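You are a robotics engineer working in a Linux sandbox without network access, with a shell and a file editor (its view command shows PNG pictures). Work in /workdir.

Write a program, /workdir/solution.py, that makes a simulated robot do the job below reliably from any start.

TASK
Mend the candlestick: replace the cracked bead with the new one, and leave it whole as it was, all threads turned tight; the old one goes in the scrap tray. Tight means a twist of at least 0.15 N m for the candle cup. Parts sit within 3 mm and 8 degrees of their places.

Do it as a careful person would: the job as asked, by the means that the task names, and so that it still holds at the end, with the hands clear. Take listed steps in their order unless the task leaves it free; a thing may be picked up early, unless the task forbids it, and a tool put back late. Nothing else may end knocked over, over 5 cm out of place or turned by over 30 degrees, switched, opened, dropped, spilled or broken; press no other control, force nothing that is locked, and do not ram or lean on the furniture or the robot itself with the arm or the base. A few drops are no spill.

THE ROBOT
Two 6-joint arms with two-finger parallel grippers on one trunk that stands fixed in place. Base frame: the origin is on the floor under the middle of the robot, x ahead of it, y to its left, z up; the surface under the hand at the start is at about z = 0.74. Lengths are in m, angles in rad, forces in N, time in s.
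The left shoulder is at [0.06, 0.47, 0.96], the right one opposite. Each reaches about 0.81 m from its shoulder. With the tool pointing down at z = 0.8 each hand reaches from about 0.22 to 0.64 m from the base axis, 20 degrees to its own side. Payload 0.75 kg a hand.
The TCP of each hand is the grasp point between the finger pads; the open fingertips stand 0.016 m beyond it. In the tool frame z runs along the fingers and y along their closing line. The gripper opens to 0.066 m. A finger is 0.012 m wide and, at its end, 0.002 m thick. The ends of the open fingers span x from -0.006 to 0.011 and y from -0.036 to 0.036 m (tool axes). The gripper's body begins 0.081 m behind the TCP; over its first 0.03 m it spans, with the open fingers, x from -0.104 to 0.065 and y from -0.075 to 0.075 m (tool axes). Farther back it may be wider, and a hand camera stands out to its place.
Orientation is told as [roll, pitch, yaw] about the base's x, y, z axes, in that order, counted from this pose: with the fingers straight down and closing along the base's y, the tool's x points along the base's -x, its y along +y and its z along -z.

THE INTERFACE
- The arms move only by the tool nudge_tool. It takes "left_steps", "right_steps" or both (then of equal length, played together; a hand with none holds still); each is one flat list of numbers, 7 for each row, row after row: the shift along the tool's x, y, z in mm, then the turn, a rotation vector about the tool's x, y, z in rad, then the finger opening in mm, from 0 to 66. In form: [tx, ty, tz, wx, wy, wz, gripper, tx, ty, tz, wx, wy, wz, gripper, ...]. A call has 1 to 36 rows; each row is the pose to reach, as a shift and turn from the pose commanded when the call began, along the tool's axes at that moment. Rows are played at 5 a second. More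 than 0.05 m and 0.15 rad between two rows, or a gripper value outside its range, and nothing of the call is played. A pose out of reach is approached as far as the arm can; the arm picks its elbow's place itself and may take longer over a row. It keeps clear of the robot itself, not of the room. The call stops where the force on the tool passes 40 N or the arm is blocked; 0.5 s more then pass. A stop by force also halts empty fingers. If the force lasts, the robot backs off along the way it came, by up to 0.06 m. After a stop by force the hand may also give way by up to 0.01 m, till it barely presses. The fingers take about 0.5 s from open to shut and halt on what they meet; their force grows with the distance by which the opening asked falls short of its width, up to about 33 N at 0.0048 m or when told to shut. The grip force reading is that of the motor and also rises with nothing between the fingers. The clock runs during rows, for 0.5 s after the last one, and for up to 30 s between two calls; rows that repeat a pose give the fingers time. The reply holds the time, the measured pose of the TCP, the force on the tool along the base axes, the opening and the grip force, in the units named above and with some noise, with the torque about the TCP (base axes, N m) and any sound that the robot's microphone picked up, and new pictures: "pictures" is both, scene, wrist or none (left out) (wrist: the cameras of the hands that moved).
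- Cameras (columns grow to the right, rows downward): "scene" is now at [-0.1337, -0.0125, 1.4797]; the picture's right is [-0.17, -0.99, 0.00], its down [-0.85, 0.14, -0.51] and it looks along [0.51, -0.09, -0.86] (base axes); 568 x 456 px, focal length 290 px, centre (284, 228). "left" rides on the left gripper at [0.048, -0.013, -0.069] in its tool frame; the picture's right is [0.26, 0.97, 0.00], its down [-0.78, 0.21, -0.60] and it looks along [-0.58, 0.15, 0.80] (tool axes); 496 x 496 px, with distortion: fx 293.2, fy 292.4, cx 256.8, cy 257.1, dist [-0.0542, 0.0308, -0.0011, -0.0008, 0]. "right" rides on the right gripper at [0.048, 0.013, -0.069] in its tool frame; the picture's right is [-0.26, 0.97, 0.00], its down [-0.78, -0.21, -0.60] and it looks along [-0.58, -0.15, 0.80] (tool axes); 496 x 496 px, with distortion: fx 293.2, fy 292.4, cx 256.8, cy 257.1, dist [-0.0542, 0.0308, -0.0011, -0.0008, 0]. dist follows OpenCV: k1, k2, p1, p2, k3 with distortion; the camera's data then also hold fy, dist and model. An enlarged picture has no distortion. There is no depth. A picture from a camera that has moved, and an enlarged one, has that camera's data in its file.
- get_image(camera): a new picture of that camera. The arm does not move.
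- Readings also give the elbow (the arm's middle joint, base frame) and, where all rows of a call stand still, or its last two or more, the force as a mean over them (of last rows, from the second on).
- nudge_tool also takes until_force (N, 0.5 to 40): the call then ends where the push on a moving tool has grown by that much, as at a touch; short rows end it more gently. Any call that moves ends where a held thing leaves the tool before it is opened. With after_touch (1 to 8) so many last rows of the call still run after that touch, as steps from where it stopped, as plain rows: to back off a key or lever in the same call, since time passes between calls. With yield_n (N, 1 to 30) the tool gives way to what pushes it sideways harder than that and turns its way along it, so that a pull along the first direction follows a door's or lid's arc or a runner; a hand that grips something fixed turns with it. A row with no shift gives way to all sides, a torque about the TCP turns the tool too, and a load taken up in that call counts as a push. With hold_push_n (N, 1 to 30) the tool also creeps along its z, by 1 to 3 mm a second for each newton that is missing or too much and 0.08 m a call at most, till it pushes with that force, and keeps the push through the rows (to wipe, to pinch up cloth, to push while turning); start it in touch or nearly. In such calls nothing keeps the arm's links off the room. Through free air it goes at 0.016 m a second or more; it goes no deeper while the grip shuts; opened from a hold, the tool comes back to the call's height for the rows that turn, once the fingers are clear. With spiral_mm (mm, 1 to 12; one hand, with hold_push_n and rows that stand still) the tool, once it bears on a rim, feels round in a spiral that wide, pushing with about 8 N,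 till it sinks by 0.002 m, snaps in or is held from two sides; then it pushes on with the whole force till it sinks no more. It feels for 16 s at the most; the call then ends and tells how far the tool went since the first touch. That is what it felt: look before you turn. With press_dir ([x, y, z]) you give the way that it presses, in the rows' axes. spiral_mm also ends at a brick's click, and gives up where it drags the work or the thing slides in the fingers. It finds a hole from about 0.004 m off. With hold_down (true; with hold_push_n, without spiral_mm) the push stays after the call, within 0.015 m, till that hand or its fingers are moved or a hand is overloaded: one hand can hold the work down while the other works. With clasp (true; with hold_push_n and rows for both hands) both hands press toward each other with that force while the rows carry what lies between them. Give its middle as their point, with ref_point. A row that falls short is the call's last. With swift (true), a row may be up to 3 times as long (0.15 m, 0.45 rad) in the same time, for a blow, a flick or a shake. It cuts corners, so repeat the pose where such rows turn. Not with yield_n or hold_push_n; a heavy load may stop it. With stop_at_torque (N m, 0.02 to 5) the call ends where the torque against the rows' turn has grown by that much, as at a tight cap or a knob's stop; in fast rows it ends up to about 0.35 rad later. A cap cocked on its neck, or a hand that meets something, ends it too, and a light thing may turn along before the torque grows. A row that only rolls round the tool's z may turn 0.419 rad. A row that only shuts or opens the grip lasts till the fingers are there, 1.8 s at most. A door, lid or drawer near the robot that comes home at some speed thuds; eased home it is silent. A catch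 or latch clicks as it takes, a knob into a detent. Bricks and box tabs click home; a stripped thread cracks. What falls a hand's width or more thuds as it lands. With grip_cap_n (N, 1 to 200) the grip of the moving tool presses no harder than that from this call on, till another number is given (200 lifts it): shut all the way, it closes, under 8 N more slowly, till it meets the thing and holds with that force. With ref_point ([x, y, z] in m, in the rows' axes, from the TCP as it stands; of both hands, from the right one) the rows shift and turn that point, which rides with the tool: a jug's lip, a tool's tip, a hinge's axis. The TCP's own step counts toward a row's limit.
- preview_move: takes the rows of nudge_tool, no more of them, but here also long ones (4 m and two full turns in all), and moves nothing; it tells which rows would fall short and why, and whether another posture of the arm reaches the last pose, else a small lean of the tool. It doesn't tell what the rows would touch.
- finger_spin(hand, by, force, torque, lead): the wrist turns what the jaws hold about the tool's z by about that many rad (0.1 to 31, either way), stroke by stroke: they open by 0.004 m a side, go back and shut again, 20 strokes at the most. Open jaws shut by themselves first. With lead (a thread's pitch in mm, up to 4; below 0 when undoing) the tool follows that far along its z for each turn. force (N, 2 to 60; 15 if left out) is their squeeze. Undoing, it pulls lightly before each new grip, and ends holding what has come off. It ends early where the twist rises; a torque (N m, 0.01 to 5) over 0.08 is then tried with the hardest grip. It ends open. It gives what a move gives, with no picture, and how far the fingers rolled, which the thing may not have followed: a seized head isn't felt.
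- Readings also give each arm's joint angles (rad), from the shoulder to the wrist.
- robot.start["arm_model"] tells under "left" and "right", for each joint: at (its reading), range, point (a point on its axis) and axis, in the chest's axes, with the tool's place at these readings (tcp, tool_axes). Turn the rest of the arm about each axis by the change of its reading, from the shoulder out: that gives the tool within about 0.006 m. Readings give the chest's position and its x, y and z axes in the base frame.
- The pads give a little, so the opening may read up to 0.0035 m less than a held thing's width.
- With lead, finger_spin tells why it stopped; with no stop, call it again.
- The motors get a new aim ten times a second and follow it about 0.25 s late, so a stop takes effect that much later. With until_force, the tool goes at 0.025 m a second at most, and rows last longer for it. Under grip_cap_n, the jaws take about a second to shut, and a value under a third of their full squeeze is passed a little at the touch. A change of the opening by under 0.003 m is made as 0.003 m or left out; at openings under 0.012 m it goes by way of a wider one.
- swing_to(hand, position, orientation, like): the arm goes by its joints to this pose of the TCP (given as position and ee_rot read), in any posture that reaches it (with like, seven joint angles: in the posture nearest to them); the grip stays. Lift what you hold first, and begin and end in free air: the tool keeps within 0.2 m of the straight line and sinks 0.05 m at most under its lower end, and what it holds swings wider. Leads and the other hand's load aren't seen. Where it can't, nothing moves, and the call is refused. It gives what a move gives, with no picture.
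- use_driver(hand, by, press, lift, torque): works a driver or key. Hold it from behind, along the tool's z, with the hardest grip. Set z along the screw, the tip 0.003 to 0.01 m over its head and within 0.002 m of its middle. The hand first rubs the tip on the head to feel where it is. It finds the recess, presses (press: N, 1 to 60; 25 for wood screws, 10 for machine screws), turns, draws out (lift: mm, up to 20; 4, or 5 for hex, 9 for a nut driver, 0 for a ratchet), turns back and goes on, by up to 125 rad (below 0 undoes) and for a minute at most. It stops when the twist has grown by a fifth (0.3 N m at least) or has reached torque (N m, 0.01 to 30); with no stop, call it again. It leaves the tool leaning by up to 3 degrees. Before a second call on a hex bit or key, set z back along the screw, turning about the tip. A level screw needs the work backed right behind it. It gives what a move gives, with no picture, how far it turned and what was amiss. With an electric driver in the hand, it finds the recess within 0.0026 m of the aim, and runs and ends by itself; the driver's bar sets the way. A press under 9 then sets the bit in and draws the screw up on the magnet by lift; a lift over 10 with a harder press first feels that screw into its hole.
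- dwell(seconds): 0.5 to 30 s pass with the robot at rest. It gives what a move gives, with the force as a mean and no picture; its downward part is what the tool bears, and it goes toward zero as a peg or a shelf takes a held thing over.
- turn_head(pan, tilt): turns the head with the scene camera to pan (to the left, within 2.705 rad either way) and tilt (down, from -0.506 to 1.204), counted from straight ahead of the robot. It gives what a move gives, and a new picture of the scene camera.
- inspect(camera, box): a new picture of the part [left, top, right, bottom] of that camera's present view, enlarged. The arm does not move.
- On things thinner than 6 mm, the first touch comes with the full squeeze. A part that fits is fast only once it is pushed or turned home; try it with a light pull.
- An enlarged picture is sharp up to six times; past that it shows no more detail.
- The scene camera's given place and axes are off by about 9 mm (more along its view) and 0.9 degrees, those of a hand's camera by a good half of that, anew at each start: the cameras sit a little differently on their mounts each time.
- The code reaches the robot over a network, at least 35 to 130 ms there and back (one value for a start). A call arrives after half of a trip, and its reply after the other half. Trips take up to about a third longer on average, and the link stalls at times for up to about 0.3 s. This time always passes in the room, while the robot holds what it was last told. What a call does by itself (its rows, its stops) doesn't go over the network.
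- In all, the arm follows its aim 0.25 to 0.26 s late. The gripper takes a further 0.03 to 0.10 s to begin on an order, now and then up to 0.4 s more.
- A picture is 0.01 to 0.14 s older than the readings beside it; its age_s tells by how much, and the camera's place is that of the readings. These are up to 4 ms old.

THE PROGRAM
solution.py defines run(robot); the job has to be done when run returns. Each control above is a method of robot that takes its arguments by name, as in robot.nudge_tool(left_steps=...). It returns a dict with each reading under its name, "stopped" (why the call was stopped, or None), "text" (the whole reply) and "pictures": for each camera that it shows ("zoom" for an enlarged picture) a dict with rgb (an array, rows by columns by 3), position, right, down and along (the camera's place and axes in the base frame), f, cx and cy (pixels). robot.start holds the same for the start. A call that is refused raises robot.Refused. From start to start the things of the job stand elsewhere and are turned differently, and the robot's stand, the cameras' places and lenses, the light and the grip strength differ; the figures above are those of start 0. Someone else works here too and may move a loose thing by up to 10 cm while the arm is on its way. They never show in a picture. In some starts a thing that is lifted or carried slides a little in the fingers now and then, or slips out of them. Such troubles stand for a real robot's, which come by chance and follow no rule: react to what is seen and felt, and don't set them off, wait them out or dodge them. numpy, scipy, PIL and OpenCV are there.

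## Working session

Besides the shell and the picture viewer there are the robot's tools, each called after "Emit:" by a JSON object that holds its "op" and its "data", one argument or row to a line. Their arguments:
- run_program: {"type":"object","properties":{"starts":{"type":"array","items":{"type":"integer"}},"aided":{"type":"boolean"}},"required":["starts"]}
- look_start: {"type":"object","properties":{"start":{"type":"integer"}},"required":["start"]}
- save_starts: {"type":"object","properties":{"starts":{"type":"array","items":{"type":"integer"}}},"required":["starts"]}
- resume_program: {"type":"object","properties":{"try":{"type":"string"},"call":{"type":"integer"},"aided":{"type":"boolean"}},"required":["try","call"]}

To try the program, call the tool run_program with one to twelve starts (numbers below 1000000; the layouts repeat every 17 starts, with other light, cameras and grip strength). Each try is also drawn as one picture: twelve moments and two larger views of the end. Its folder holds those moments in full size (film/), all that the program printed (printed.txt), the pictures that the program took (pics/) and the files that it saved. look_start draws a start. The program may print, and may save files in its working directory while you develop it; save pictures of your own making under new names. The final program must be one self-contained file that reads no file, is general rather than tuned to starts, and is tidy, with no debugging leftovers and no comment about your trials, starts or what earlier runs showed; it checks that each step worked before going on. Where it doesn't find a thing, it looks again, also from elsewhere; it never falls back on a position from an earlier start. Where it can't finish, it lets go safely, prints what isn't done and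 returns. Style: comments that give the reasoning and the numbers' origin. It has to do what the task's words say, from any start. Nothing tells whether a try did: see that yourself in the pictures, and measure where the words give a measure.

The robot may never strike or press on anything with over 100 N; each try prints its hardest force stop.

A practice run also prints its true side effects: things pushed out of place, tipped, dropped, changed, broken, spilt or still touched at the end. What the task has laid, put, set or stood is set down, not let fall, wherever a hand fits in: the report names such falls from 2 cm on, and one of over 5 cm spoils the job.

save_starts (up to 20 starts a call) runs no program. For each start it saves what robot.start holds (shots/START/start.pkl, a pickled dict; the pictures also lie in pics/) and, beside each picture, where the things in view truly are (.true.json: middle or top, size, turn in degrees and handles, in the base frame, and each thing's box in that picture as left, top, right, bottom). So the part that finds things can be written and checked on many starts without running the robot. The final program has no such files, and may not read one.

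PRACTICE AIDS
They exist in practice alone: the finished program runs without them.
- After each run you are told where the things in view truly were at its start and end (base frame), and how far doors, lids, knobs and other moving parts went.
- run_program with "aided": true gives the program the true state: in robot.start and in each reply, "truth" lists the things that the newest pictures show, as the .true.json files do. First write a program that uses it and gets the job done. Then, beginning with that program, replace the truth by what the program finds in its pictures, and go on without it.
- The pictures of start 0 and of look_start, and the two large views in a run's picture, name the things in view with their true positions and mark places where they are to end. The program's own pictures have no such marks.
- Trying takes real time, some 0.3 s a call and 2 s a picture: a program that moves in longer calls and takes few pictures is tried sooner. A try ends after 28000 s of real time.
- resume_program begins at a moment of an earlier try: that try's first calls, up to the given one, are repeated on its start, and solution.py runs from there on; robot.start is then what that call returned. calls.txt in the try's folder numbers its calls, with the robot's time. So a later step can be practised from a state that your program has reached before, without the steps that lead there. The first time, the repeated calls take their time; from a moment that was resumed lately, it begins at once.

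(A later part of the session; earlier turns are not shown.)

```bash
cd /workdir; ls; wc -l src/*; cat mk.sh; cat src/a_base.py src/b_view.py src/c_calib.py
```

```text
__pycache__
an1.py
an10.py
an11.py
an12.py
an13.py
an14.py
an15.py
an16.py
an17.py
an18.py
an2.py
an3.py
an4.py
an5.py
an6.py
an7.py
an8.py
an9.py
d1.txt
d2.txt
dev_arm.py
dry.py
kin.py
lib0.py
m.png
m1.png
mk.sh
mont.py
none.py
off.py
pics
plot.py
rep.sh
runs
sh.py
shots
solution.py
src
start0
t.py
vis0.py
x1.py
x2.py
x3.py
x4.py
x5.py
x6.py
x7.py
x8.py
x9.py
xa.py
  118 src/a_base.py
  190 src/b_view.py
   91 src/c_calib.py
  233 src/d_hand.py
  145 src/dev.py
   62 src/dev_old.txt
  155 src/e_parts.py
   61 src/f_scene.py
  240 src/g_bench.py
  469 src/h_job.py
    9 src/i_run.py
 1773 total
#!/bin/bash
# dev build: core + dev helpers + the given experiment (+ checkpoint file)
cd /workdir; cat src/[a-z]_*.py src/dev.py > solution.py
if [ -n "$2" ]; then echo "BLOB='$(cat $2)'" >> solution.py; fi
cat $1 >> solution.py; python3 -m py_compile solution.py
import functools
import itertools

import cv2
import numpy as np
from scipy.linalg import block_diag
from scipy.spatial.transform import Rotation

UP = np.array([0.0, 0.0, 1.0])
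TOOL_DOWN = np.diag([-1.0, 1.0, -1.0])      # tool axes at roll = pitch = yaw = 0


def unit(v):
    return np.asarray(v, float) / np.linalg.norm(v)


def turn(vector):
    """Rotation matrix of a rotation vector."""
    return cv2.Rodrigues(np.asarray(vector, float))[0]


def turn_of(matrix):
    """Rotation vector of a rotation matrix."""
    return Rotation.from_matrix(matrix).as_rotvec()


def frame(R, p):
    T = np.eye(4)
    T[:3, :3], T[:3, 3] = R, p
    return T


def inverse(T):
    return frame(T[:3, :3].T, -T[:3, :3].T @ T[:3, 3])


def apply(T, points):
    return np.asarray(points, float) @ T[:3, :3].T + T[:3, 3]


def shifted(T, by):
    return frame(T[:3, :3], T[:3, 3] + by)


def wrapped(angle):
    return (angle + np.pi) % (2 * np.pi) - np.pi


def between(A, B, share, spin):
    """The pose this share of the way from A to B, on a way that turns by spin about the vertical."""
    rest = turn_of(turn(-spin * UP) @ B[:3, :3] @ A[:3, :3].T)
    return frame(turn(share * spin * UP) @ turn(share * rest) @ A[:3, :3], A[:3, 3] + share * (B[:3, 3] - A[:3, 3]))


def apart(A, B):
    """Distance and angle between two poses."""
    return np.linalg.norm(A[:3, 3] - B[:3, 3]), np.linalg.norm(turn_of(A[:3, :3] @ B[:3, :3].T))


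def tool_pose(p, yaw, lean=0.0):
    """Fingers down, leaning forward (away from the hand camera) by lean, the whole turned by yaw."""
    return frame(turn(UP * yaw) @ turn([0.0, -lean, 0.0]) @ TOOL_DOWN, p)


class Chain:
    """Forward and inverse kinematics from robot.start["arm_model"]."""

    def __init__(self, start, side):
        model = start["arm_model"][side]
        chest = frame(np.array(start["chest axes"], float).T, start["chest position"])
        self.used = [i for i, axis in enumerate(model["axis"]) if np.linalg.norm(axis) > 0.5]
        self.at = np.array(model["at"])[self.used]
        self.range = np.array(model["range"])[self.used]
        self.axes = np.array([unit(model["axis"][i]) for i in self.used]) @ chest[:3, :3].T
        self.points = apply(chest, np.array(model["point"])[self.used])
        u, _, v = np.linalg.svd(np.array(model["tool_axes"]).T)
        self.tool = chest @ frame(u @ v, model["tcp"])
        self.shoulder = self.points[1]

    def links(self, q):
        """The tool's pose, and each joint's axis and a point on it."""
        T, axes, points = np.eye(4), [], []
        for axis, point, angle in zip(self.axes, self.points, q - self.at):
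            axes.append(T[:3, :3] @ axis)
            points.append(T[:3, :3] @ point + T[:3, 3])
            R = turn(axis * angle)
            T = T @ frame(R, point - R @ point)
        return T @ self.tool, np.array(axes), np.array(points)

    def pose(self, q):
        return self.links(q)[0]

    def jacobian(self, q):
        T, axes, points = self.links(q)
        return T, np.vstack([np.cross(axes, T[:3, 3] - points).T, axes.T])

    def weight(self, q):
        """Rough torque of gravity on each joint (N m), from masses at elbow, wrist and hand."""
        T, axes, points = self.links(q)
        masses = ((2, 5.0, points[2]), (3, 6.0, points[4]), (5, 8.0, (points[4] + T[:3, 3]) / 2))
        torque = np.zeros(6)
        for joints, newtons, place in masses:
            lever = place - points[:joints]
            torque[:joints] += newtons * (axes[:joints, 1] * lever[:, 0] - axes[:joints, 0] * lever[:, 1])
        return torque

    def joints(self, T, near):
        """Joint angles for the pose T in the posture of near, or None if it is out of reach."""
        q = np.array(near, float)
        for _ in range(40):
            now, J = self.jacobian(q)
            miss = np.r_[T[:3, 3] - now[:3, 3], turn_of(T[:3, :3] @ now[:3, :3].T)]
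            if np.abs(miss).max() < 1e-6:
                return q
            step = np.linalg.solve(J.T @ J + 1e-7 * np.eye(6), J.T @ miss)
            q += step * min(1.0, 0.3 / np.abs(step).max())
            q[2] = max(q[2], 0.02)
        return None


class View:
    """A picture with its lens and the pose that the robot gives for its camera."""

    def __init__(self, picture):
        self.rgb = np.asarray(picture["rgb"], np.float32)
        self.focal = np.array([picture["f"], picture.get("fy", picture["f"])])
        self.centre = np.array([picture["cx"], picture["cy"]]) - 0.5    # cx, cy count from the corner
        self.dist = np.array(picture.get("dist", np.zeros(5)), float)
        u, _, v = np.linalg.svd(np.c_[picture["right"], picture["down"], picture["along"]])
        self.given = frame(u @ v, picture["position"])
        self.pose = self.given          # the best known pose in the world

    def project(self, points, camera=None):
        """Pixels of points; camera is the camera's pose in the points' frame."""
        camera = self.pose if camera is None else camera
        p = (np.asarray(points, float) - camera[:3, 3]) @ camera[:3, :3]
        depth = np.maximum(p[..., 2], 1e-3)
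        x, y = p[..., 0] / depth, p[..., 1] / depth
        r2 = np.minimum(x * x + y * y, 3.0)
        k1, k2, p1, p2, k3 = self.dist
        gain = 1 + r2 * (k1 + r2 * (k2 + r2 * k3))
        bent = np.stack([x * gain + 2 * p1 * x * y + p2 * (r2 + 2 * x * x),
                         y * gain + 2 * p2 * x * y + p1 * (r2 + 2 * y * y)], -1)
        return bent * self.focal + self.centre

    def shows(self, point, margin):
        """Whether this point is in the picture, or within margin pixels of it."""
        pixel = self.project(point)
        return (pixel > -margin).all() and (pixel < np.array(self.rgb.shape[1::-1]) + margin).all()

    def colours(self, pixels, image=None):
        """Colours at a 2-D array of pixels; NaN outside the picture."""
        pixels = np.clip(pixels, -1e4, 1e4).astype(np.float32)
        return cv2.remap(self.rgb if image is None else image, pixels[..., 0], pixels[..., 1],
                         cv2.INTER_LINEAR, borderMode=cv2.BORDER_CONSTANT, borderValue=(np.nan,) * 4)

    def normals(self, camera, points, tangents, outwards):
        """Pixels of an outline, and its unit normals in the picture, pointing outward."""
        pixels = self.project(points, camera)
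        along = self.project(points + 1e-4 * tangents, camera) - pixels
        normals = along[:, ::-1] * [1, -1] / (np.linalg.norm(along, axis=1)[:, None] + 1e-12)
        side = ((self.project(points + 1e-4 * outwards, camera) - pixels) * normals).sum(1)
        return pixels, normals * np.where(side < 0, -1, 1)[:, None]


# Edges are sought in colour profiles across the outline, sampled every half pixel from inside
# to outside. A rule turns profiles into edge strengths: zero where the edge is of the wrong kind.
MARGIN = 10     # samples at each end of a profile that only serve the rules


def ahead(profile, samples):
    return np.roll(profile, -samples, axis=1)


def rise(profile):
    return ahead(profile, 2) - ahead(profile, -2)


def warmth(rgb):
    """Above 0.15 for wood, above 0.7 for the red tray, below zero for the green board."""
    return (rgb[..., 0] - rgb[..., 1]) / (rgb.mean(-1) + 8)


def wood_to_board(profile):
    warm, light = warmth(profile), profile.mean(-1)
    inside, outside = ahead(warm, -6), ahead(warm, 7)
    fits = (inside > 0.1) & (inside < 0.6) & (outside < inside - 0.15) & (outside < 0.04)
    fits &= (ahead(light, 7) > 30) & (ahead(light, -6) > 35)
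    return -rise(profile[..., 0] - 0.9 * profile[..., 1]), fits, 5.0


def black_to_light(profile):
    light = profile.mean(-1)
    return rise(light), ahead(light, -5) < np.minimum(70, 0.7 * ahead(light, 5)), 12.0


def any_edge(profile):
    return np.linalg.norm(rise(profile), axis=-1), True, 10.0


def find_edges(view, camera, outline, reach, rule):
    """For each point of the outline, the best edge within reach pixels along its normal."""
    points = outline[0]
    pixels, normals = view.normals(camera, *outline)
    offsets = np.arange(-2 * reach - MARGIN, 2 * reach + MARGIN + 1) / 2
    line = pixels[:, None] + offsets[:, None] * normals[:, None]
    beside = (normals[:, ::-1] * [1, -1])[:, None]
    profile = sum(view.colours(line + k * beside) for k in (-1, 0, 1)) / 3
    seen = ~np.isnan(profile[:, len(offsets) // 2, 0]) & (apply(inverse(camera), points)[:, 2] > 0.02)
    with np.errstate(invalid="ignore"):
        strength, fits, least = rule(profile)
    strength = np.nan_to_num(strength)
    peaks = fits & (strength >= ahead(strength, 1)) & (strength >= ahead(strength, -1))
    # of two edges of like strength the nearer one is taken
    score = np.where(peaks, strength / (1 + (offsets / reach) ** 2), 0)[:, MARGIN:-MARGIN]
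    best = score.argmax(1) + MARGIN
    top = strength[np.arange(len(best)), best]
    window = best[:, None] + np.arange(-3, 4)
    weight = np.maximum(np.take_along_axis(strength, window, 1) - 0.5 * top[:, None], 0)
    offset = (weight * offsets[window]).sum(1) / (weight.sum(1) + 1e-9)
    found = seen & (score.max(1) > 0) & (top > least)
    return found, pixels + offset[:, None] * normals, normals


def fit_edges(view, outline_from, camera_at, prior, cov, reaches, rule, start=None):
    """Adjust parameters so that a known outline falls on the picture's edges.

    camera_at(x) is the camera's pose in the outline's frame, outline_from(eye) the outline as seen
    from there. Returns x, its covariance, and for each point of the outline whether it met an edge.
    """
    x = np.array(prior if start is None else start, float)
    n = len(x)
    stiffness = np.zeros((n + 1, n + 1))
    stiffness[:n, :n] = np.linalg.inv(cov)
    stiffness[n, n] = 1 / 0.3 ** 2      # blur and glare shift all edges alike, by some 0.3 px
    bias = 0.0
    for reach in reaches:
        camera = camera_at(x)
        outline = outline_from(camera[:3, 3])
        found, pixels, normals = find_edges(view, camera, outline, reach, rule)
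        points, pixels, normals = outline[0][found], pixels[found], normals[found]

        def misses(at):
            return ((view.project(points, camera_at(at)) - pixels) * normals).sum(1)

        miss = misses(x)
        J = np.stack([(misses(x + 1e-6 * e) - miss) / 1e-6 for e in np.eye(n)] + [np.ones(len(miss))], 1)
        step = np.r_[np.zeros(n), bias]
        for scale in np.geomspace(reach / 2, max(0.5, reach / 10), 8):
            # neighbouring points share their errors, so each counts as 0.7 px; outliers fade out
            weight = 1 / (1 + ((miss + J @ step) / scale) ** 2) ** 2 / max(0.7, scale) ** 2
            information = stiffness + (J.T * weight) @ J
            step = -np.linalg.solve(information, (J.T * weight) @ miss + stiffness @ np.r_[x - prior, 0])
        x, bias = x + step[:n], step[n]
    met = found.copy()
    met[found] = np.abs(miss + J @ step) < 1.0
    return x, np.linalg.inv(information)[:n, :n], met


def circle(radius, z, count):
    """Outline of a circle about the z axis: points, tangents and outward directions."""
    angle = np.arange(count) * 2 * np.pi / count
    out = np.c_[np.cos(angle), np.sin(angle), np.zeros(count)]
    return radius * out + z * UP, np.cross(UP, out), out


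def segment(a, b, outward, count):
    a, b = np.asarray(a, float), np.asarray(b, float)
    return np.linspace(a, b, count), np.tile(unit(b - a), (count, 1)), np.tile(unit(outward), (count, 1))


def joined(outlines):
    return tuple(np.vstack(column) for column in zip(*outlines))


# The repair board, in its own frame: origin on its top in the middle of the wooden ring that
# seats the candlestick's foot, y along its length. Sizes as measured in pictures.
BOARD_HALF = np.array([0.12, 0.25])
RING_RADIUS, RING_HEIGHT, RING_POINTS = 0.0503, 0.004, 100


def board_outline(eye):
    """The ring's outer edge, then those edges of the board behind which the table shows."""
    points, tangents, out = circle(RING_RADIUS, RING_HEIGHT, RING_POINTS)
    # where the ring's side faces the camera, its shaded wall blurs the edge: about half of it counts
    facing = ((eye - points) * out).sum(1) > 0
    points[facing, 2] = 0.6 * RING_HEIGHT
    parts = [(points, tangents, out)]
    for axis in (0, 1):
        for sign in (-1, 1):
            normal, along = sign * np.eye(3)[axis], np.eye(3)[1 - axis] * (BOARD_HALF[1 - axis] - 0.012)
            if eye @ normal < BOARD_HALF[axis]:
                middle = normal * BOARD_HALF[axis]
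                parts.append(segment(middle - along, middle + along, -normal, int(400 * BOARD_HALF[1 - axis])))
    return joined(parts)


def finger_outline(gap):
    """The three straight edges of each fingertip that the hand camera sees, in tool axes."""
    parts = []
    for side in (-1, 1):
        def at(x, y, z):
            return np.array([x / 1000, side * (y / 1000 + gap / 2), z / 1000])
        # millimetres, fitted to enlarged pictures at several openings
        parts += [segment(at(-1.8, 0.0, 14.5), at(-9.0, 1.9, -6.0), [-1, -side, 0], 14),
                  segment(at(0.7, -0.15, 16.0), at(6.8, -0.15, 16.0), [0, -side / 2, 1], 10),
                  segment(at(8.95, 1.65, 15.0), at(12.0, 9.7, -2.0), [1, side, 1], 14)]
    return joined(parts)


class Calibration:
    """Where one hand and its camera truly are, learnt from every picture of the board.

    The readings differ from the truth by an offset in each joint, by joints that give under the
    arm's weight, by the stand's place, and by the camera's seat on its mount. A Kalman filter
    holds these; its slow drift lets the newest pictures decide near the present pose.
    """
    OFFSET, GIVE, STAND, MOUNT = slice(0, 6), slice(6, 10), slice(10, 13), slice(13, 19)
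    SPREAD = np.r_[0.025, 0.02, 0.02, 0.05, 0.05, 0.05, 0.003, 0.003, 0.01, 0.01, 0.015, 0.015, 0.008,
                   [0.005] * 3, [0.008] * 3]
    DRIFT = np.r_[[0.0003] * 6, [0.0] * 4, [0.0001] * 3, [0.00002] * 6]
    JITTER = np.r_[[0.00015] * 3, [0.0005] * 3]     # what the model misses in a single picture

    def __init__(self, chain):
        self.chain = chain
        self.x = np.zeros(len(self.SPREAD))
        self.cov = np.diag(self.SPREAD ** 2)

    def errors(self, q, x):
        return x[self.OFFSET] + np.r_[0, x[self.GIVE], 0] * self.chain.weight(q)

    def tool(self, q, x=None):
        """The tool's true pose at these joint readings."""
        x = self.x if x is None else x
        return shifted(self.chain.pose(q + self.errors(q, x)), x[self.STAND])

    def joints(self, T, near):
        """The joint readings at which the tool truly has the pose T, or None."""
        true = self.chain.joints(shifted(T, -self.x[self.STAND]), near + self.errors(near, self.x))
        if true is None:
            return None
        return true - self.errors(true - self.errors(near, self.x), self.x)

    def mount(self, nominal, x=None):
        """The camera's true pose in tool axes."""
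        seat = (self.x if x is None else x)[self.MOUNT]
        return frame(turn(seat[3:]) @ nominal[:3, :3], nominal[:3, 3] + seat[:3])

    def see_fingers(self, view, nominal, gap):
        outline = finger_outline(gap)
        x, cov, met = fit_edges(view, lambda eye: outline, lambda x: self.mount(nominal, x),
                                self.x, self.cov, (40, 25, 12, 6, 3), black_to_light)
        # each fingertip has to show most of its edges
        if min(met[:len(met) // 2].mean(), met[len(met) // 2:].mean()) < 0.6:
            return False
        self.x, self.cov = x, cov
        return True

    def see_board(self, view, nominal, q, board):
        """Learn from the board in this picture, and set the view's pose. False if it isn't seen."""
        n = len(self.x)
        to_board = inverse(board)

        def camera_at(x):
            return to_board @ self.tool(q, x) @ self.mount(nominal, x) @ frame(turn(x[n + 3:]), x[n:n + 3])

        prior = np.r_[self.x, np.zeros(6)]
        cov = block_diag(self.cov + np.diag(self.DRIFT ** 2), np.diag(self.JITTER ** 2))
        view.pose = board @ camera_at(prior)
        # how far off the ring may be in the picture sets the reach of the search
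        middle = view.project(np.zeros(3), camera_at(prior))
        J = np.stack([(view.project(np.zeros(3), camera_at(prior + 1e-6 * e)) - middle) / 1e-6
                      for e in np.eye(n + 6)], 1)
        spread = J @ cov @ J.T
        reach = int(np.clip(4 * np.sqrt(np.trace(spread)), 6, 70))
        start = prior
        if reach > 10:
            start = prior + cov @ J.T @ np.linalg.solve(spread, ring_shift(view, camera_at(prior), reach))
        reaches = (min(reach, 20), min(reach, 10), 5, 3)
        x, cov, met = fit_edges(view, board_outline, camera_at, prior, cov, reaches, wood_to_board, start)
        if met[:RING_POINTS].sum() < 20 and (reach > 10 or met.sum() < 50):
            return False
        self.x, self.cov = x[:n], cov[:n, :n]
        view.pose = board @ camera_at(x)
        return True


def ring_shift(view, camera, reach):
    """The shift in pixels that best lays the wooden ring on the picture."""
    warm = warmth(cv2.GaussianBlur(view.rgb, (0, 0), 1.0))
    wood, green = ((warm > 0.12) & (warm < 0.6)).astype(np.float32), (warm < 0.03).astype(np.float32)
    shifts = np.stack(np.meshgrid(*[np.arange(-reach, reach + 1, 2)] * 2), -1).reshape(-1, 1, 2)

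    def sample(image, radius):
        pixels = view.project(circle(radius, RING_HEIGHT, 48)[0], camera)
        return np.nan_to_num(view.colours(pixels + shifts, image))

    score = sample(wood, 0.93 * RING_RADIUS) * sample(green, 1.12 * RING_RADIUS) * sample(green, 0.75 * RING_RADIUS)
    return shifts[score.sum(1).argmax(), 0]
```

```bash
cd /workdir; cat src/d_hand.py src/e_parts.py
```

```text
class Trouble(Exception):
    """The job can't go on."""


class Setback(Exception):
    """A step went wrong, and may be tried anew."""


class Link:
    """The robot, with its newest readings."""

    def __init__(self, robot):
        self.robot, self.now = robot, robot.start

    def call(self, control, **arguments):
        reply = getattr(self.robot, control)(**arguments)
        if "right_position" in reply:
            self.now = reply
        return reply

    def picture(self, camera, box=None):
        if box is None:
            return View(self.call("get_image", camera=camera)["pictures"][camera])
        return View(self.call("inspect", camera=camera, box=[int(b) for b in box])["pictures"]["zoom"])


class Hand:
    """Moves one hand to true poses, in spite of its soft and sticking joints.

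    A joint rests anywhere within a band around its sagged command: it moves only once the command
    leads by the band's half width. So each row is worked out in joint space, with that lead added
    in the direction each joint has to go. Middle and width of each band are learnt on the way.
    """
    SAG = np.array([0, 0.003, 0.003, 0, 0, 0])                          # rad per N m of weight
    HALF_BAND = np.array([0.003, 0.014, 0.006, 0.002, 0.002, 0.002])    # rad, measured in slow sweeps
    SCATTER = np.array([0.0015, 0.003, 0.004, 0.002, 0.003, 0.002])     # rad, where a joint comes to rest
    STIFFNESS = np.array([43, 265, 227, 10.4, 37, 8])                   # N m per rad, from lag against torque

    def __init__(self, link, side):
        self.link, self.side = link, side
        self.chain = Chain(link.robot.start, side)
        self.calibration = Calibration(self.chain)
        self.aim = self.reading()       # the pose last commanded, in the robot's own terms
        self.aim_is_known = False       # not at the start, nor after a stop
        self.opening = min(66.0, 1000 * self.gap())
        self.band = np.c_[np.zeros(6), self.HALF_BAND]
        self.band_cov = np.array([np.diag([(1.5 * s) ** 2, (0.25 * h) ** 2])
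                                  for s, h in zip(self.SCATTER, self.HALF_BAND)])
        self.fingers_seen = 0
        self.part = self.held = None    # what it holds, and that part's pose in tool axes
        self.aside = tool_pose([0.30, 0.40 if side == "left" else -0.40, 1.0], 0.0)

    def value(self, name):
        return self.link.now[f"{self.side}_{name}"]

    def gap(self):
        return self.value("finger_gap")

    def reading(self):
        return frame(Rotation.from_euler("xyz", self.value("ee_rot")).as_matrix() @ TOOL_DOWN, self.value("position"))

    def joints(self):
        """Joint angles; worked back from the pose, which is read more finely than they are."""
        coarse = np.array(self.value("joint angles"))[self.chain.used]
        fine = self.chain.joints(self.reading(), coarse)
        return coarse if fine is None else fine

    def pose(self):
        return self.calibration.tool(self.joints())

    def heading(self, point):
        """The direction from the shoulder to this point: at that yaw the wrist's roll is in its middle."""
        return np.arctan2(*(point - self.chain.shoulder)[1::-1])

    def twist(self, T):
        """How far a pose is turned about the vertical from its heading."""
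        return wrapped(np.arctan2(-T[0, 1], T[1, 1]) - self.heading(T[:3, 3]))

    def room(self, q):
        """Radians to spare before a joint's stop, a stretched elbow or a straight wrist, where the arm fails."""
        return min(q[2] - 0.25, q[4] - 0.15, (q - self.chain.range[:, 0]).min(), (self.chain.range[:, 1] - q).min())

    def posture(self, T):
        """The joint readings for this true pose with the wrist bent its usual way, or None."""
        chain, q = self.chain, self.chain.at.copy()
        q[0] += chain.axes[0, 2] * (self.heading(T[:3, 3]) - self.heading(chain.tool[:3, 3]))
        q[5] += chain.axes[5, 2] * (self.twist(T) - self.twist(chain.tool))
        q = self.calibration.joints(T, q)
        if q is not None and q[4] < 0:
            q = self.calibration.joints(T, q * [1, 1, 1, 1, -1, 1] + [0, 0, 0, np.pi, 0, np.pi])
        return None if q is None or self.room(wrapped(q)) < 0.1 else wrapped(q)

    def strain(self, T):
        """0 for a pose that the arm takes with ease, up to 1 at its limits, and infinite beyond."""
        q = self.posture(T)
        return np.inf if q is None else max(0.0, (0.5 - self.room(q)) / 0.4) ** 2

    def command_for(self, q, lead):
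        """The pose to command so that the joints rest at q; lead runs from -1 to 1 across each band."""
        return self.chain.pose(q - self.SAG * self.chain.weight(q) - self.band[:, 0] + lead * self.band[:, 1])

    def play(self, aims, **options):
        """Send commanded poses as rows: 36 in a call, and under 0.05 m and 0.15 rad (swift: 0.45) apart."""
        poses = [self.aim]
        for aim in aims:
            last = poses[-1]
            distance, angle = apart(last, aim)
            count = int(max(distance / 0.045, angle / (0.42 if options.get("swift") else 0.14))) + 1
            poses += [between(last, aim, (k + 1) / count, 0.0) for k in range(count)]
        for first in range(1, len(poses), 36):
            batch, rows = poses[first:first + 36], []
            for aim in batch:
                step = inverse(self.aim) @ aim
                rows += [*(1000 * step[:3, 3]), *turn_of(step[:3, :3]), self.opening]
            reply = self.link.call("nudge_tool", **{f"{self.side}_steps": [float(v) for v in rows]}, **options)
            self.aim = batch[-1]
            distance, angle = apart(self.aim, self.reading())
            if reply["stopped"] or distance > 0.05 or angle > 0.2:
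                self.aim, self.aim_is_known = self.command_for(self.joints(), 0), False
                raise Setback(f"the {self.side} arm stopped short ({reply['stopped']})")

    def swing(self, goal):
        """A move in free air. As it names its goal outright, the command is known after it."""
        rpy = Rotation.from_matrix(goal[:3, :3] @ TOOL_DOWN.T).as_euler("xyz")
        self.link.call("swing_to", hand=self.side, position=[float(v) for v in goal[:3, 3]],
                       orientation=[float(v) for v in rpy])
        self.aim, self.aim_is_known = goal, True

    def line(self, goals, stride, pace=0.12):
        """Poses, row by row, on straight lines through these goals. The wrist rolls through its middle."""
        poses = [self.pose()]
        for goal in goals:
            start = poses[-1]
            spin = self.twist(goal) - self.twist(start) + self.heading(goal[:3, 3]) - self.heading(start[:3, 3])
            distance, angle = apart(start, between(start, goal, 0.1, spin))
            rows = int(np.ceil(10 * max(distance / stride, angle / pace, 0.001)))
            poses += [between(start, goal, (row + 1) / rows, spin) for row in range(rows)]
        return poses[1:]

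    def route(self, poses):
        """Joint readings from here along these poses, or None if the arm can't follow them."""
        route = [self.joints()]
        least = min(0.0, self.room(route[0]) - 0.05)
        for pose in poses:
            q = self.calibration.joints(pose, route[-1])
            if q is None or self.room(q) < least or np.abs(q - route[-1]).max() > 0.4:
                return None
            route.append(q)
        return np.array(route)

    def arcs(self, goals):
        """Joint readings, row by row, that go evenly from goal to goal; None if one is out of reach.

        Between two good postures, this way comes near no stop and no straight wrist.
        """
        route = [self.joints()]
        for goal in goals:
            q = self.posture(goal)
            if q is None:
                return None
            distance, angle = apart(self.chain.pose(route[-1]), self.chain.pose(q))
            rows = int(np.ceil(max(distance / 0.022, angle / 0.12, np.abs(q - route[-1]).max() / 0.12)))
            route += list(np.linspace(route[-1], q, rows + 1)[1:])
        return np.array(route + route[-1:])

    def move(self, *goals, stride=0.02, pace=0.12, free=True):
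        """Go in straight lines through these true poses, by stride (m) and pace (rad) a row."""
        route = self.route(self.line(goals, stride, pace))
        if route is None:
            raise Setback(f"the {self.side} arm can't reach its goal")
        self.follow(route, swift=pace > 0.14, free=free)

    def follow(self, route, swift=False, free=True):
        """Go along these joint readings. With free, nothing is touched, so the miss teaches the bands."""
        ways, way, mark = [], np.zeros(6), route[0]
        for q in route[1:]:
            moves = np.abs(q - mark) > 0.0006       # a joint with less to go is left where it sticks
            way, mark = np.where(moves, np.sign(q - mark), way), np.where(moves, q, mark)
            ways.append(way)
        # first take up the bands, and at the end go back toward their middles, where the arm stays put
        aims = [self.command_for(route[0], 0.7 * ways[0])]
        aims += [self.command_for(q, way) for q, way in zip(route[1:], ways)]
        self.play(aims + [aims[-1], self.command_for(route[-1], 0.3 * way)], swift=swift)
        if free:
            self.learn_bands(self.joints() - route[-1], way, np.abs(route[-1] - route[0])[:5].max())

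    def learn_bands(self, miss, way, travel):
        for j in range(6):
            cov = self.band_cov[j] + np.diag([0.03 + 2 * travel ** 2, 0.002]) * self.SCATTER[j] ** 2
            if way[j]:
                seen = np.array([1.0, -way[j]])
                gain = cov @ seen / (seen @ cov @ seen + self.SCATTER[j] ** 2)
                self.band[j] += gain * np.clip(miss[j], -4 * self.SCATTER[j], 4 * self.SCATTER[j])
                cov = cov - np.outer(gain, seen @ cov)
            self.band_cov[j] = cov

    def miss(self, goal):
        """Sideways and upward distance (m) and angle (rad) from the goal."""
        now = self.pose()
        off = now[:3, 3] - goal[:3, 3]
        return np.hypot(off[0], off[1]), off[2], apart(now, goal)[1]

    def settle(self, goal, sideways, upright, stride=0.01, pace=0.12):
        """Move and correct until the hand rests about this near the goal; the demand eases as tries go by."""
        for tries in range(8):
            self.move(goal, stride=stride, pace=pace)
            across, up, angle = self.miss(goal)
            if max(across / sideways, abs(up) / upright, angle / 0.01) < 1 + 0.15 * tries:
                return

    def press(self, goal, newtons):
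        """Bear down with about this force on something that keeps the hand just short of the goal."""
        q = self.calibration.joints(goal, self.joints())
        give = self.chain.jacobian(q)[1].T @ np.r_[-newtons * UP, np.zeros(3)] / self.STIFFNESS
        aim = self.command_for(q + give, np.sign(give) * [0, 1, 1, 0, 1, 0])
        self.play([between(self.aim, aim, share, 0.0) for share in (0.25, 0.5, 0.75, 1, 1)])

    def grip(self, opening, force=None):
        """Set the opening (mm); with force (N), the squeeze is held to that."""
        self.opening = opening
        self.play([self.aim] * 2, **({} if force is None else {"grip_cap_n": force}))

    def look(self, board):
        """A picture from this hand's camera, with its true pose and its true seat on the hand."""
        view = self.link.picture(self.side)
        nominal = inverse(self.reading()) @ view.given
        if self.fingers_seen < 2 and self.part is None and self.gap() > 0.03:
            self.fingers_seen += self.calibration.see_fingers(view, nominal, self.gap())
        view.sees_board = self.calibration.see_board(view, nominal, self.joints(), board)
        view.mount = self.calibration.mount(nominal)
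        return view


TONES = np.array([[1 / 3, 1, 0.5], [1 / 3, -1, 0.5], [1 / 3, 0, -1]], np.float32)   # lightness, redness, yellowness


def tones(rgb):
    """Tones on a log scale, so that colours and edges count alike in light and shade."""
    return np.log(rgb + 12) @ TONES


class Shape:
    """A turned part: its profile (radius and height in mm, round the section) and what shows of it."""
    AROUND = 48

    def __init__(self, profile, creases, weights, fits_colour):
        self.corners = np.array(profile, float) / 1000
        self.creases = [profile.index(corner) for corner in creases]
        self.weights = np.array(weights, np.float32)        # of the three tones, for its edges
        self.fits_colour = fits_colour
        self.radius, self.height = self.corners.max(0)
        self.sides = np.roll(self.corners, -1, 0) - self.corners
        self.facing = self.sides[:, ::-1] * [1, -1] / np.linalg.norm(self.sides, axis=1)[:, None]
        self.section = np.zeros((int(self.height * 5000) + 3, int(self.radius * 5000) + 3), np.uint8)
        cv2.fillPoly(self.section, [np.round(self.corners * 5000).astype(np.int32) + [0, 1]], 1)

    def rule(self, profile):
        # on a linear scale, where blur leaves an edge in its place
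        light = profile[:, profile.shape[1] // 2].mean(-1)[:, None] + 12
        return np.linalg.norm(rise(profile @ TONES * self.weights), axis=-1) / light, True, 0.08

    def holds(self, points):
        """Which of these points lie in the material."""
        rows = np.clip(np.round(points[..., 2] * 5000) + 1, 0, self.section.shape[0] - 1).astype(int)
        columns = np.minimum(np.round(np.hypot(points[..., 0], points[..., 1]) * 5000), self.section.shape[1] - 1)
        return self.section[rows, columns.astype(int)] > 0

    def in_sight(self, points, normals, eye):
        rays = (eye - points) / np.linalg.norm(eye - points, axis=1)[:, None]
        steps = np.arange(0.0008, 2 * self.radius + self.height, 0.0008)[:, None, None]
        return ~self.holds(points + 0.0004 * normals + steps * rays).any(0)

    def outline(self, eye):
        """Silhouette and creases as seen from the eye: points, tangents and outward directions."""
        parts = []
        _, _, out = circle(1.0, 0.0, self.AROUND)
        front = np.outer(self.facing[:, 0], out @ eye) + \
            (self.facing[:, 1] * eye[2] - (self.facing * self.corners).sum(1))[:, None] > 0
        for k, (radius, z) in enumerate(self.corners):
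            convex = self.sides[k - 1] @ self.facing[k] > 0
            shows = (front[k - 1] | front[k]) if k in self.creases else (front[k - 1] != front[k]) & convex
            if radius > 0:
                points, tangents, _ = circle(radius, z, self.AROUND)
                normal = unit(self.facing[k - 1] + self.facing[k])
                shows = shows & (np.arange(self.AROUND) % (1 if radius > 0.006 else 2) == 0)
                parts.append([column[shows] for column in (points, tangents, normal[0] * out + normal[1] * UP)])
        # a cone's silhouette is a pair of straight lines, where its surface runs along the line of sight
        for corner, side, (outward, upward) in zip(self.corners, self.sides, self.facing):
            cosine = (outward * corner[0] + upward * (corner[1] - eye[2])) / (outward * np.hypot(*eye[:2]) + 1e-12)
            if outward > 0 and abs(cosine) < 1:
                sight = unit(eye - corner[1] * UP)
                count = int(np.ceil(np.linalg.norm(side) * np.hypot(*sight[:2]) / 0.002))
                places = corner + np.outer((np.arange(count) + 0.5) / count, side)
                for angle in np.arctan2(eye[1], eye[0]) + np.arccos(cosine) * np.array([-1, 1]):
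                    axes = np.array([[np.cos(angle), np.sin(angle), 0.0], UP])
                    parts.append([places @ axes, np.tile(unit(side) @ axes, (count, 1)),
                                  np.tile([outward, upward] @ axes, (count, 1))])
        points, tangents, normals = joined(parts)
        keep = self.in_sight(points, normals, eye)
        return points[keep], tangents[keep], normals[keep]

    def surface(self, eye):
        """Points of the surface that face the eye."""
        _, _, out = circle(1.0, 0.0, 16)
        middles = self.corners + self.sides / 2
        points = (middles[:, :1, None] * out + middles[:, 1:, None] * UP).reshape(-1, 3)
        normals = (self.facing[:, :1, None] * out + self.facing[:, 1:, None] * UP).reshape(-1, 3)
        keep = (((eye - points) * normals).sum(1) > 0.3 * np.linalg.norm(eye)) & self.in_sight(points, normals, eye)
        return points[keep]


def is_silver(tone):
    return -0.12 < tone[1] < 0.15 and abs(tone[2]) < 0.22


def is_gilt(tone):
    return tone[2] > 0.35 and 0 < tone[1] < 0.7 * tone[2]


def is_green(tone):
    return tone[1] < -0.35


# Profiles as measured in enlarged pictures from the side and from above. Holes are drawn blind,
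# since their far ends make no clear edge. The foot comes with its stem, lower collar and rod.
CUP = Shape([(3, 0), (9, 0), (9, 7.5), (13.5, 12.5), (13.5, 34), (15, 37), (15, 38), (11, 38), (11, 18.5),
             (0, 18.5), (0, 12), (3, 12)], [(15, 38), (11, 38)], (1, 2, 2), is_silver)
PAN = Shape([(3.6, 0), (10, 0), (24, 2), (28, 4.5), (28, 11), (26.8, 11), (26.3, 5), (13, 3), (12, 4), (4.5, 4),
             (3.6, 3.2), (3.6, 1), (0, 1), (0, 0.5), (3.6, 0.5)], [(12, 4), (4.5, 4)], (1, 2, 2), is_silver)
COLLAR = Shape([(3.6, 0), (7.5, 0), (13.1, 2), (13.1, 7), (7.5, 9), (4.5, 9), (3.6, 8.2), (3.6, 5), (0, 5), (0, 4),
                (3.6, 4)], [(3.6, 8.2)], (0.4, 2, 2), is_gilt)
BEAD = Shape([(3.6, 0.8), (4.5, 0), (11, 0), (13.2, 1.2), (14.2, 3), (15.1, 5.5), (15.8, 9.5), (16, 13), (15.8, 16.5),
              (15.1, 20.5), (14.2, 23), (13.2, 24.8), (11, 26), (4.5, 26), (3.6, 25.2), (3.6, 14), (0, 14), (0, 12),
              (3.6, 12)], [(3.6, 0.8), (3.6, 25.2)], (0.4, 2, 1), is_green)
FOOT = Shape([(0, 0), (42, 0), (42, 3), (38.1, 6), (19, 13), (13, 21), (13, 24), (11.5, 24), (11.5, 54), (13.1, 56),
              (13.1, 61), (7.5, 63), (3, 63), (3, 112), (2.1, 113), (0, 113)], [(38.1, 6)], (1, 2, 2), is_silver)


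class Sighting:
    """Seeks one shape in one picture. Poses are in the frame in which the camera's pose is given."""

    def __init__(self, view, camera, shape):
        self.view, self.camera, self.shape = view, camera, shape
        # for each pixel, how clearly an edge runs there and which way, as twice its normal's angle
        gy, gx = np.gradient(cv2.GaussianBlur(tones(view.rgb) * shape.weights, (0, 0), 1.0), axis=(0, 1))
        xx, yy, xy = (gx * gx).sum(-1), (gy * gy).sum(-1), (gx * gy).sum(-1)
        self.field = cv2.GaussianBlur(np.dstack([xx - yy, 2 * xy]) / (xx + yy + 0.03 ** 2)[..., None], (0, 0), 1.0)

    def pixel_size(self, point):
        return np.linalg.norm(point - self.camera[:3, 3]) / self.view.focal[0]

    def slide(self, T, axes, half):
        """The best score (1 is perfect) and pose within half of T along these two axes."""
        camera = inverse(T) @ self.camera
        outline = self.shape.outline(camera[:3, 3])
        _, normals = self.view.normals(camera, *outline)
        wanted = np.c_[normals[:, 0] ** 2 - normals[:, 1] ** 2, 2 * normals[:, 0] * normals[:, 1]]
        steps = np.linspace(-half, half, int(np.ceil(half / self.pixel_size(T[:3, 3]))) + 1)
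        shifts = np.stack(np.meshgrid(steps, steps), -1).reshape(-1, 2) @ axes
        pixels = self.view.project(apply(T, outline[0]) + shifts[:, None], self.camera)
        scores = (np.nan_to_num(self.view.colours(pixels, self.field)) * wanted).sum(-1).mean(1)
        return scores.max(), shifted(T, shifts[scores.argmax()])

    def refine(self, T, spread):
        """The pose fitted to the edges, and the share of the outline that met one.

        spread is how far it may be off: along its own three axes, and tilted about its x and y.
        """
        middle = frame(np.eye(3), self.shape.height / 2 * UP)

        def pose(x):
            return T @ middle @ frame(turn([x[3], x[4], 0.0]), x[:3]) @ inverse(middle)

        # a long reach finds a tilt, a short one keeps to the right one of two close edges
        fits = [fit_edges(self.view, self.shape.outline, lambda x: inverse(pose(x)) @ self.camera, np.zeros(5),
                          np.diag(spread) ** 2, reaches, self.shape.rule) for reaches in ((3, 3, 3), (7, 4, 3))]
        x, _, met = max(fits, key=lambda fit: fit[2].mean())
        return pose(x), met.mean()

    def convinces(self, T, met):
        """Whether the shape is there. Score and share add up to 1.2 or more for a real part, and under 1 by chance."""
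        points = apply(T, self.shape.surface(apply(inverse(T), self.camera[:3, 3])))
        colours = self.view.colours(self.view.project(points, self.camera)[None])[0]
        colours = colours[~np.isnan(colours[:, 0])]
        return len(colours) > 0 and self.shape.fits_colour(np.median(tones(colours), 0)) \
            and self.slide(T, np.eye(3)[:2], 0.0)[0] + met > 1.05
```

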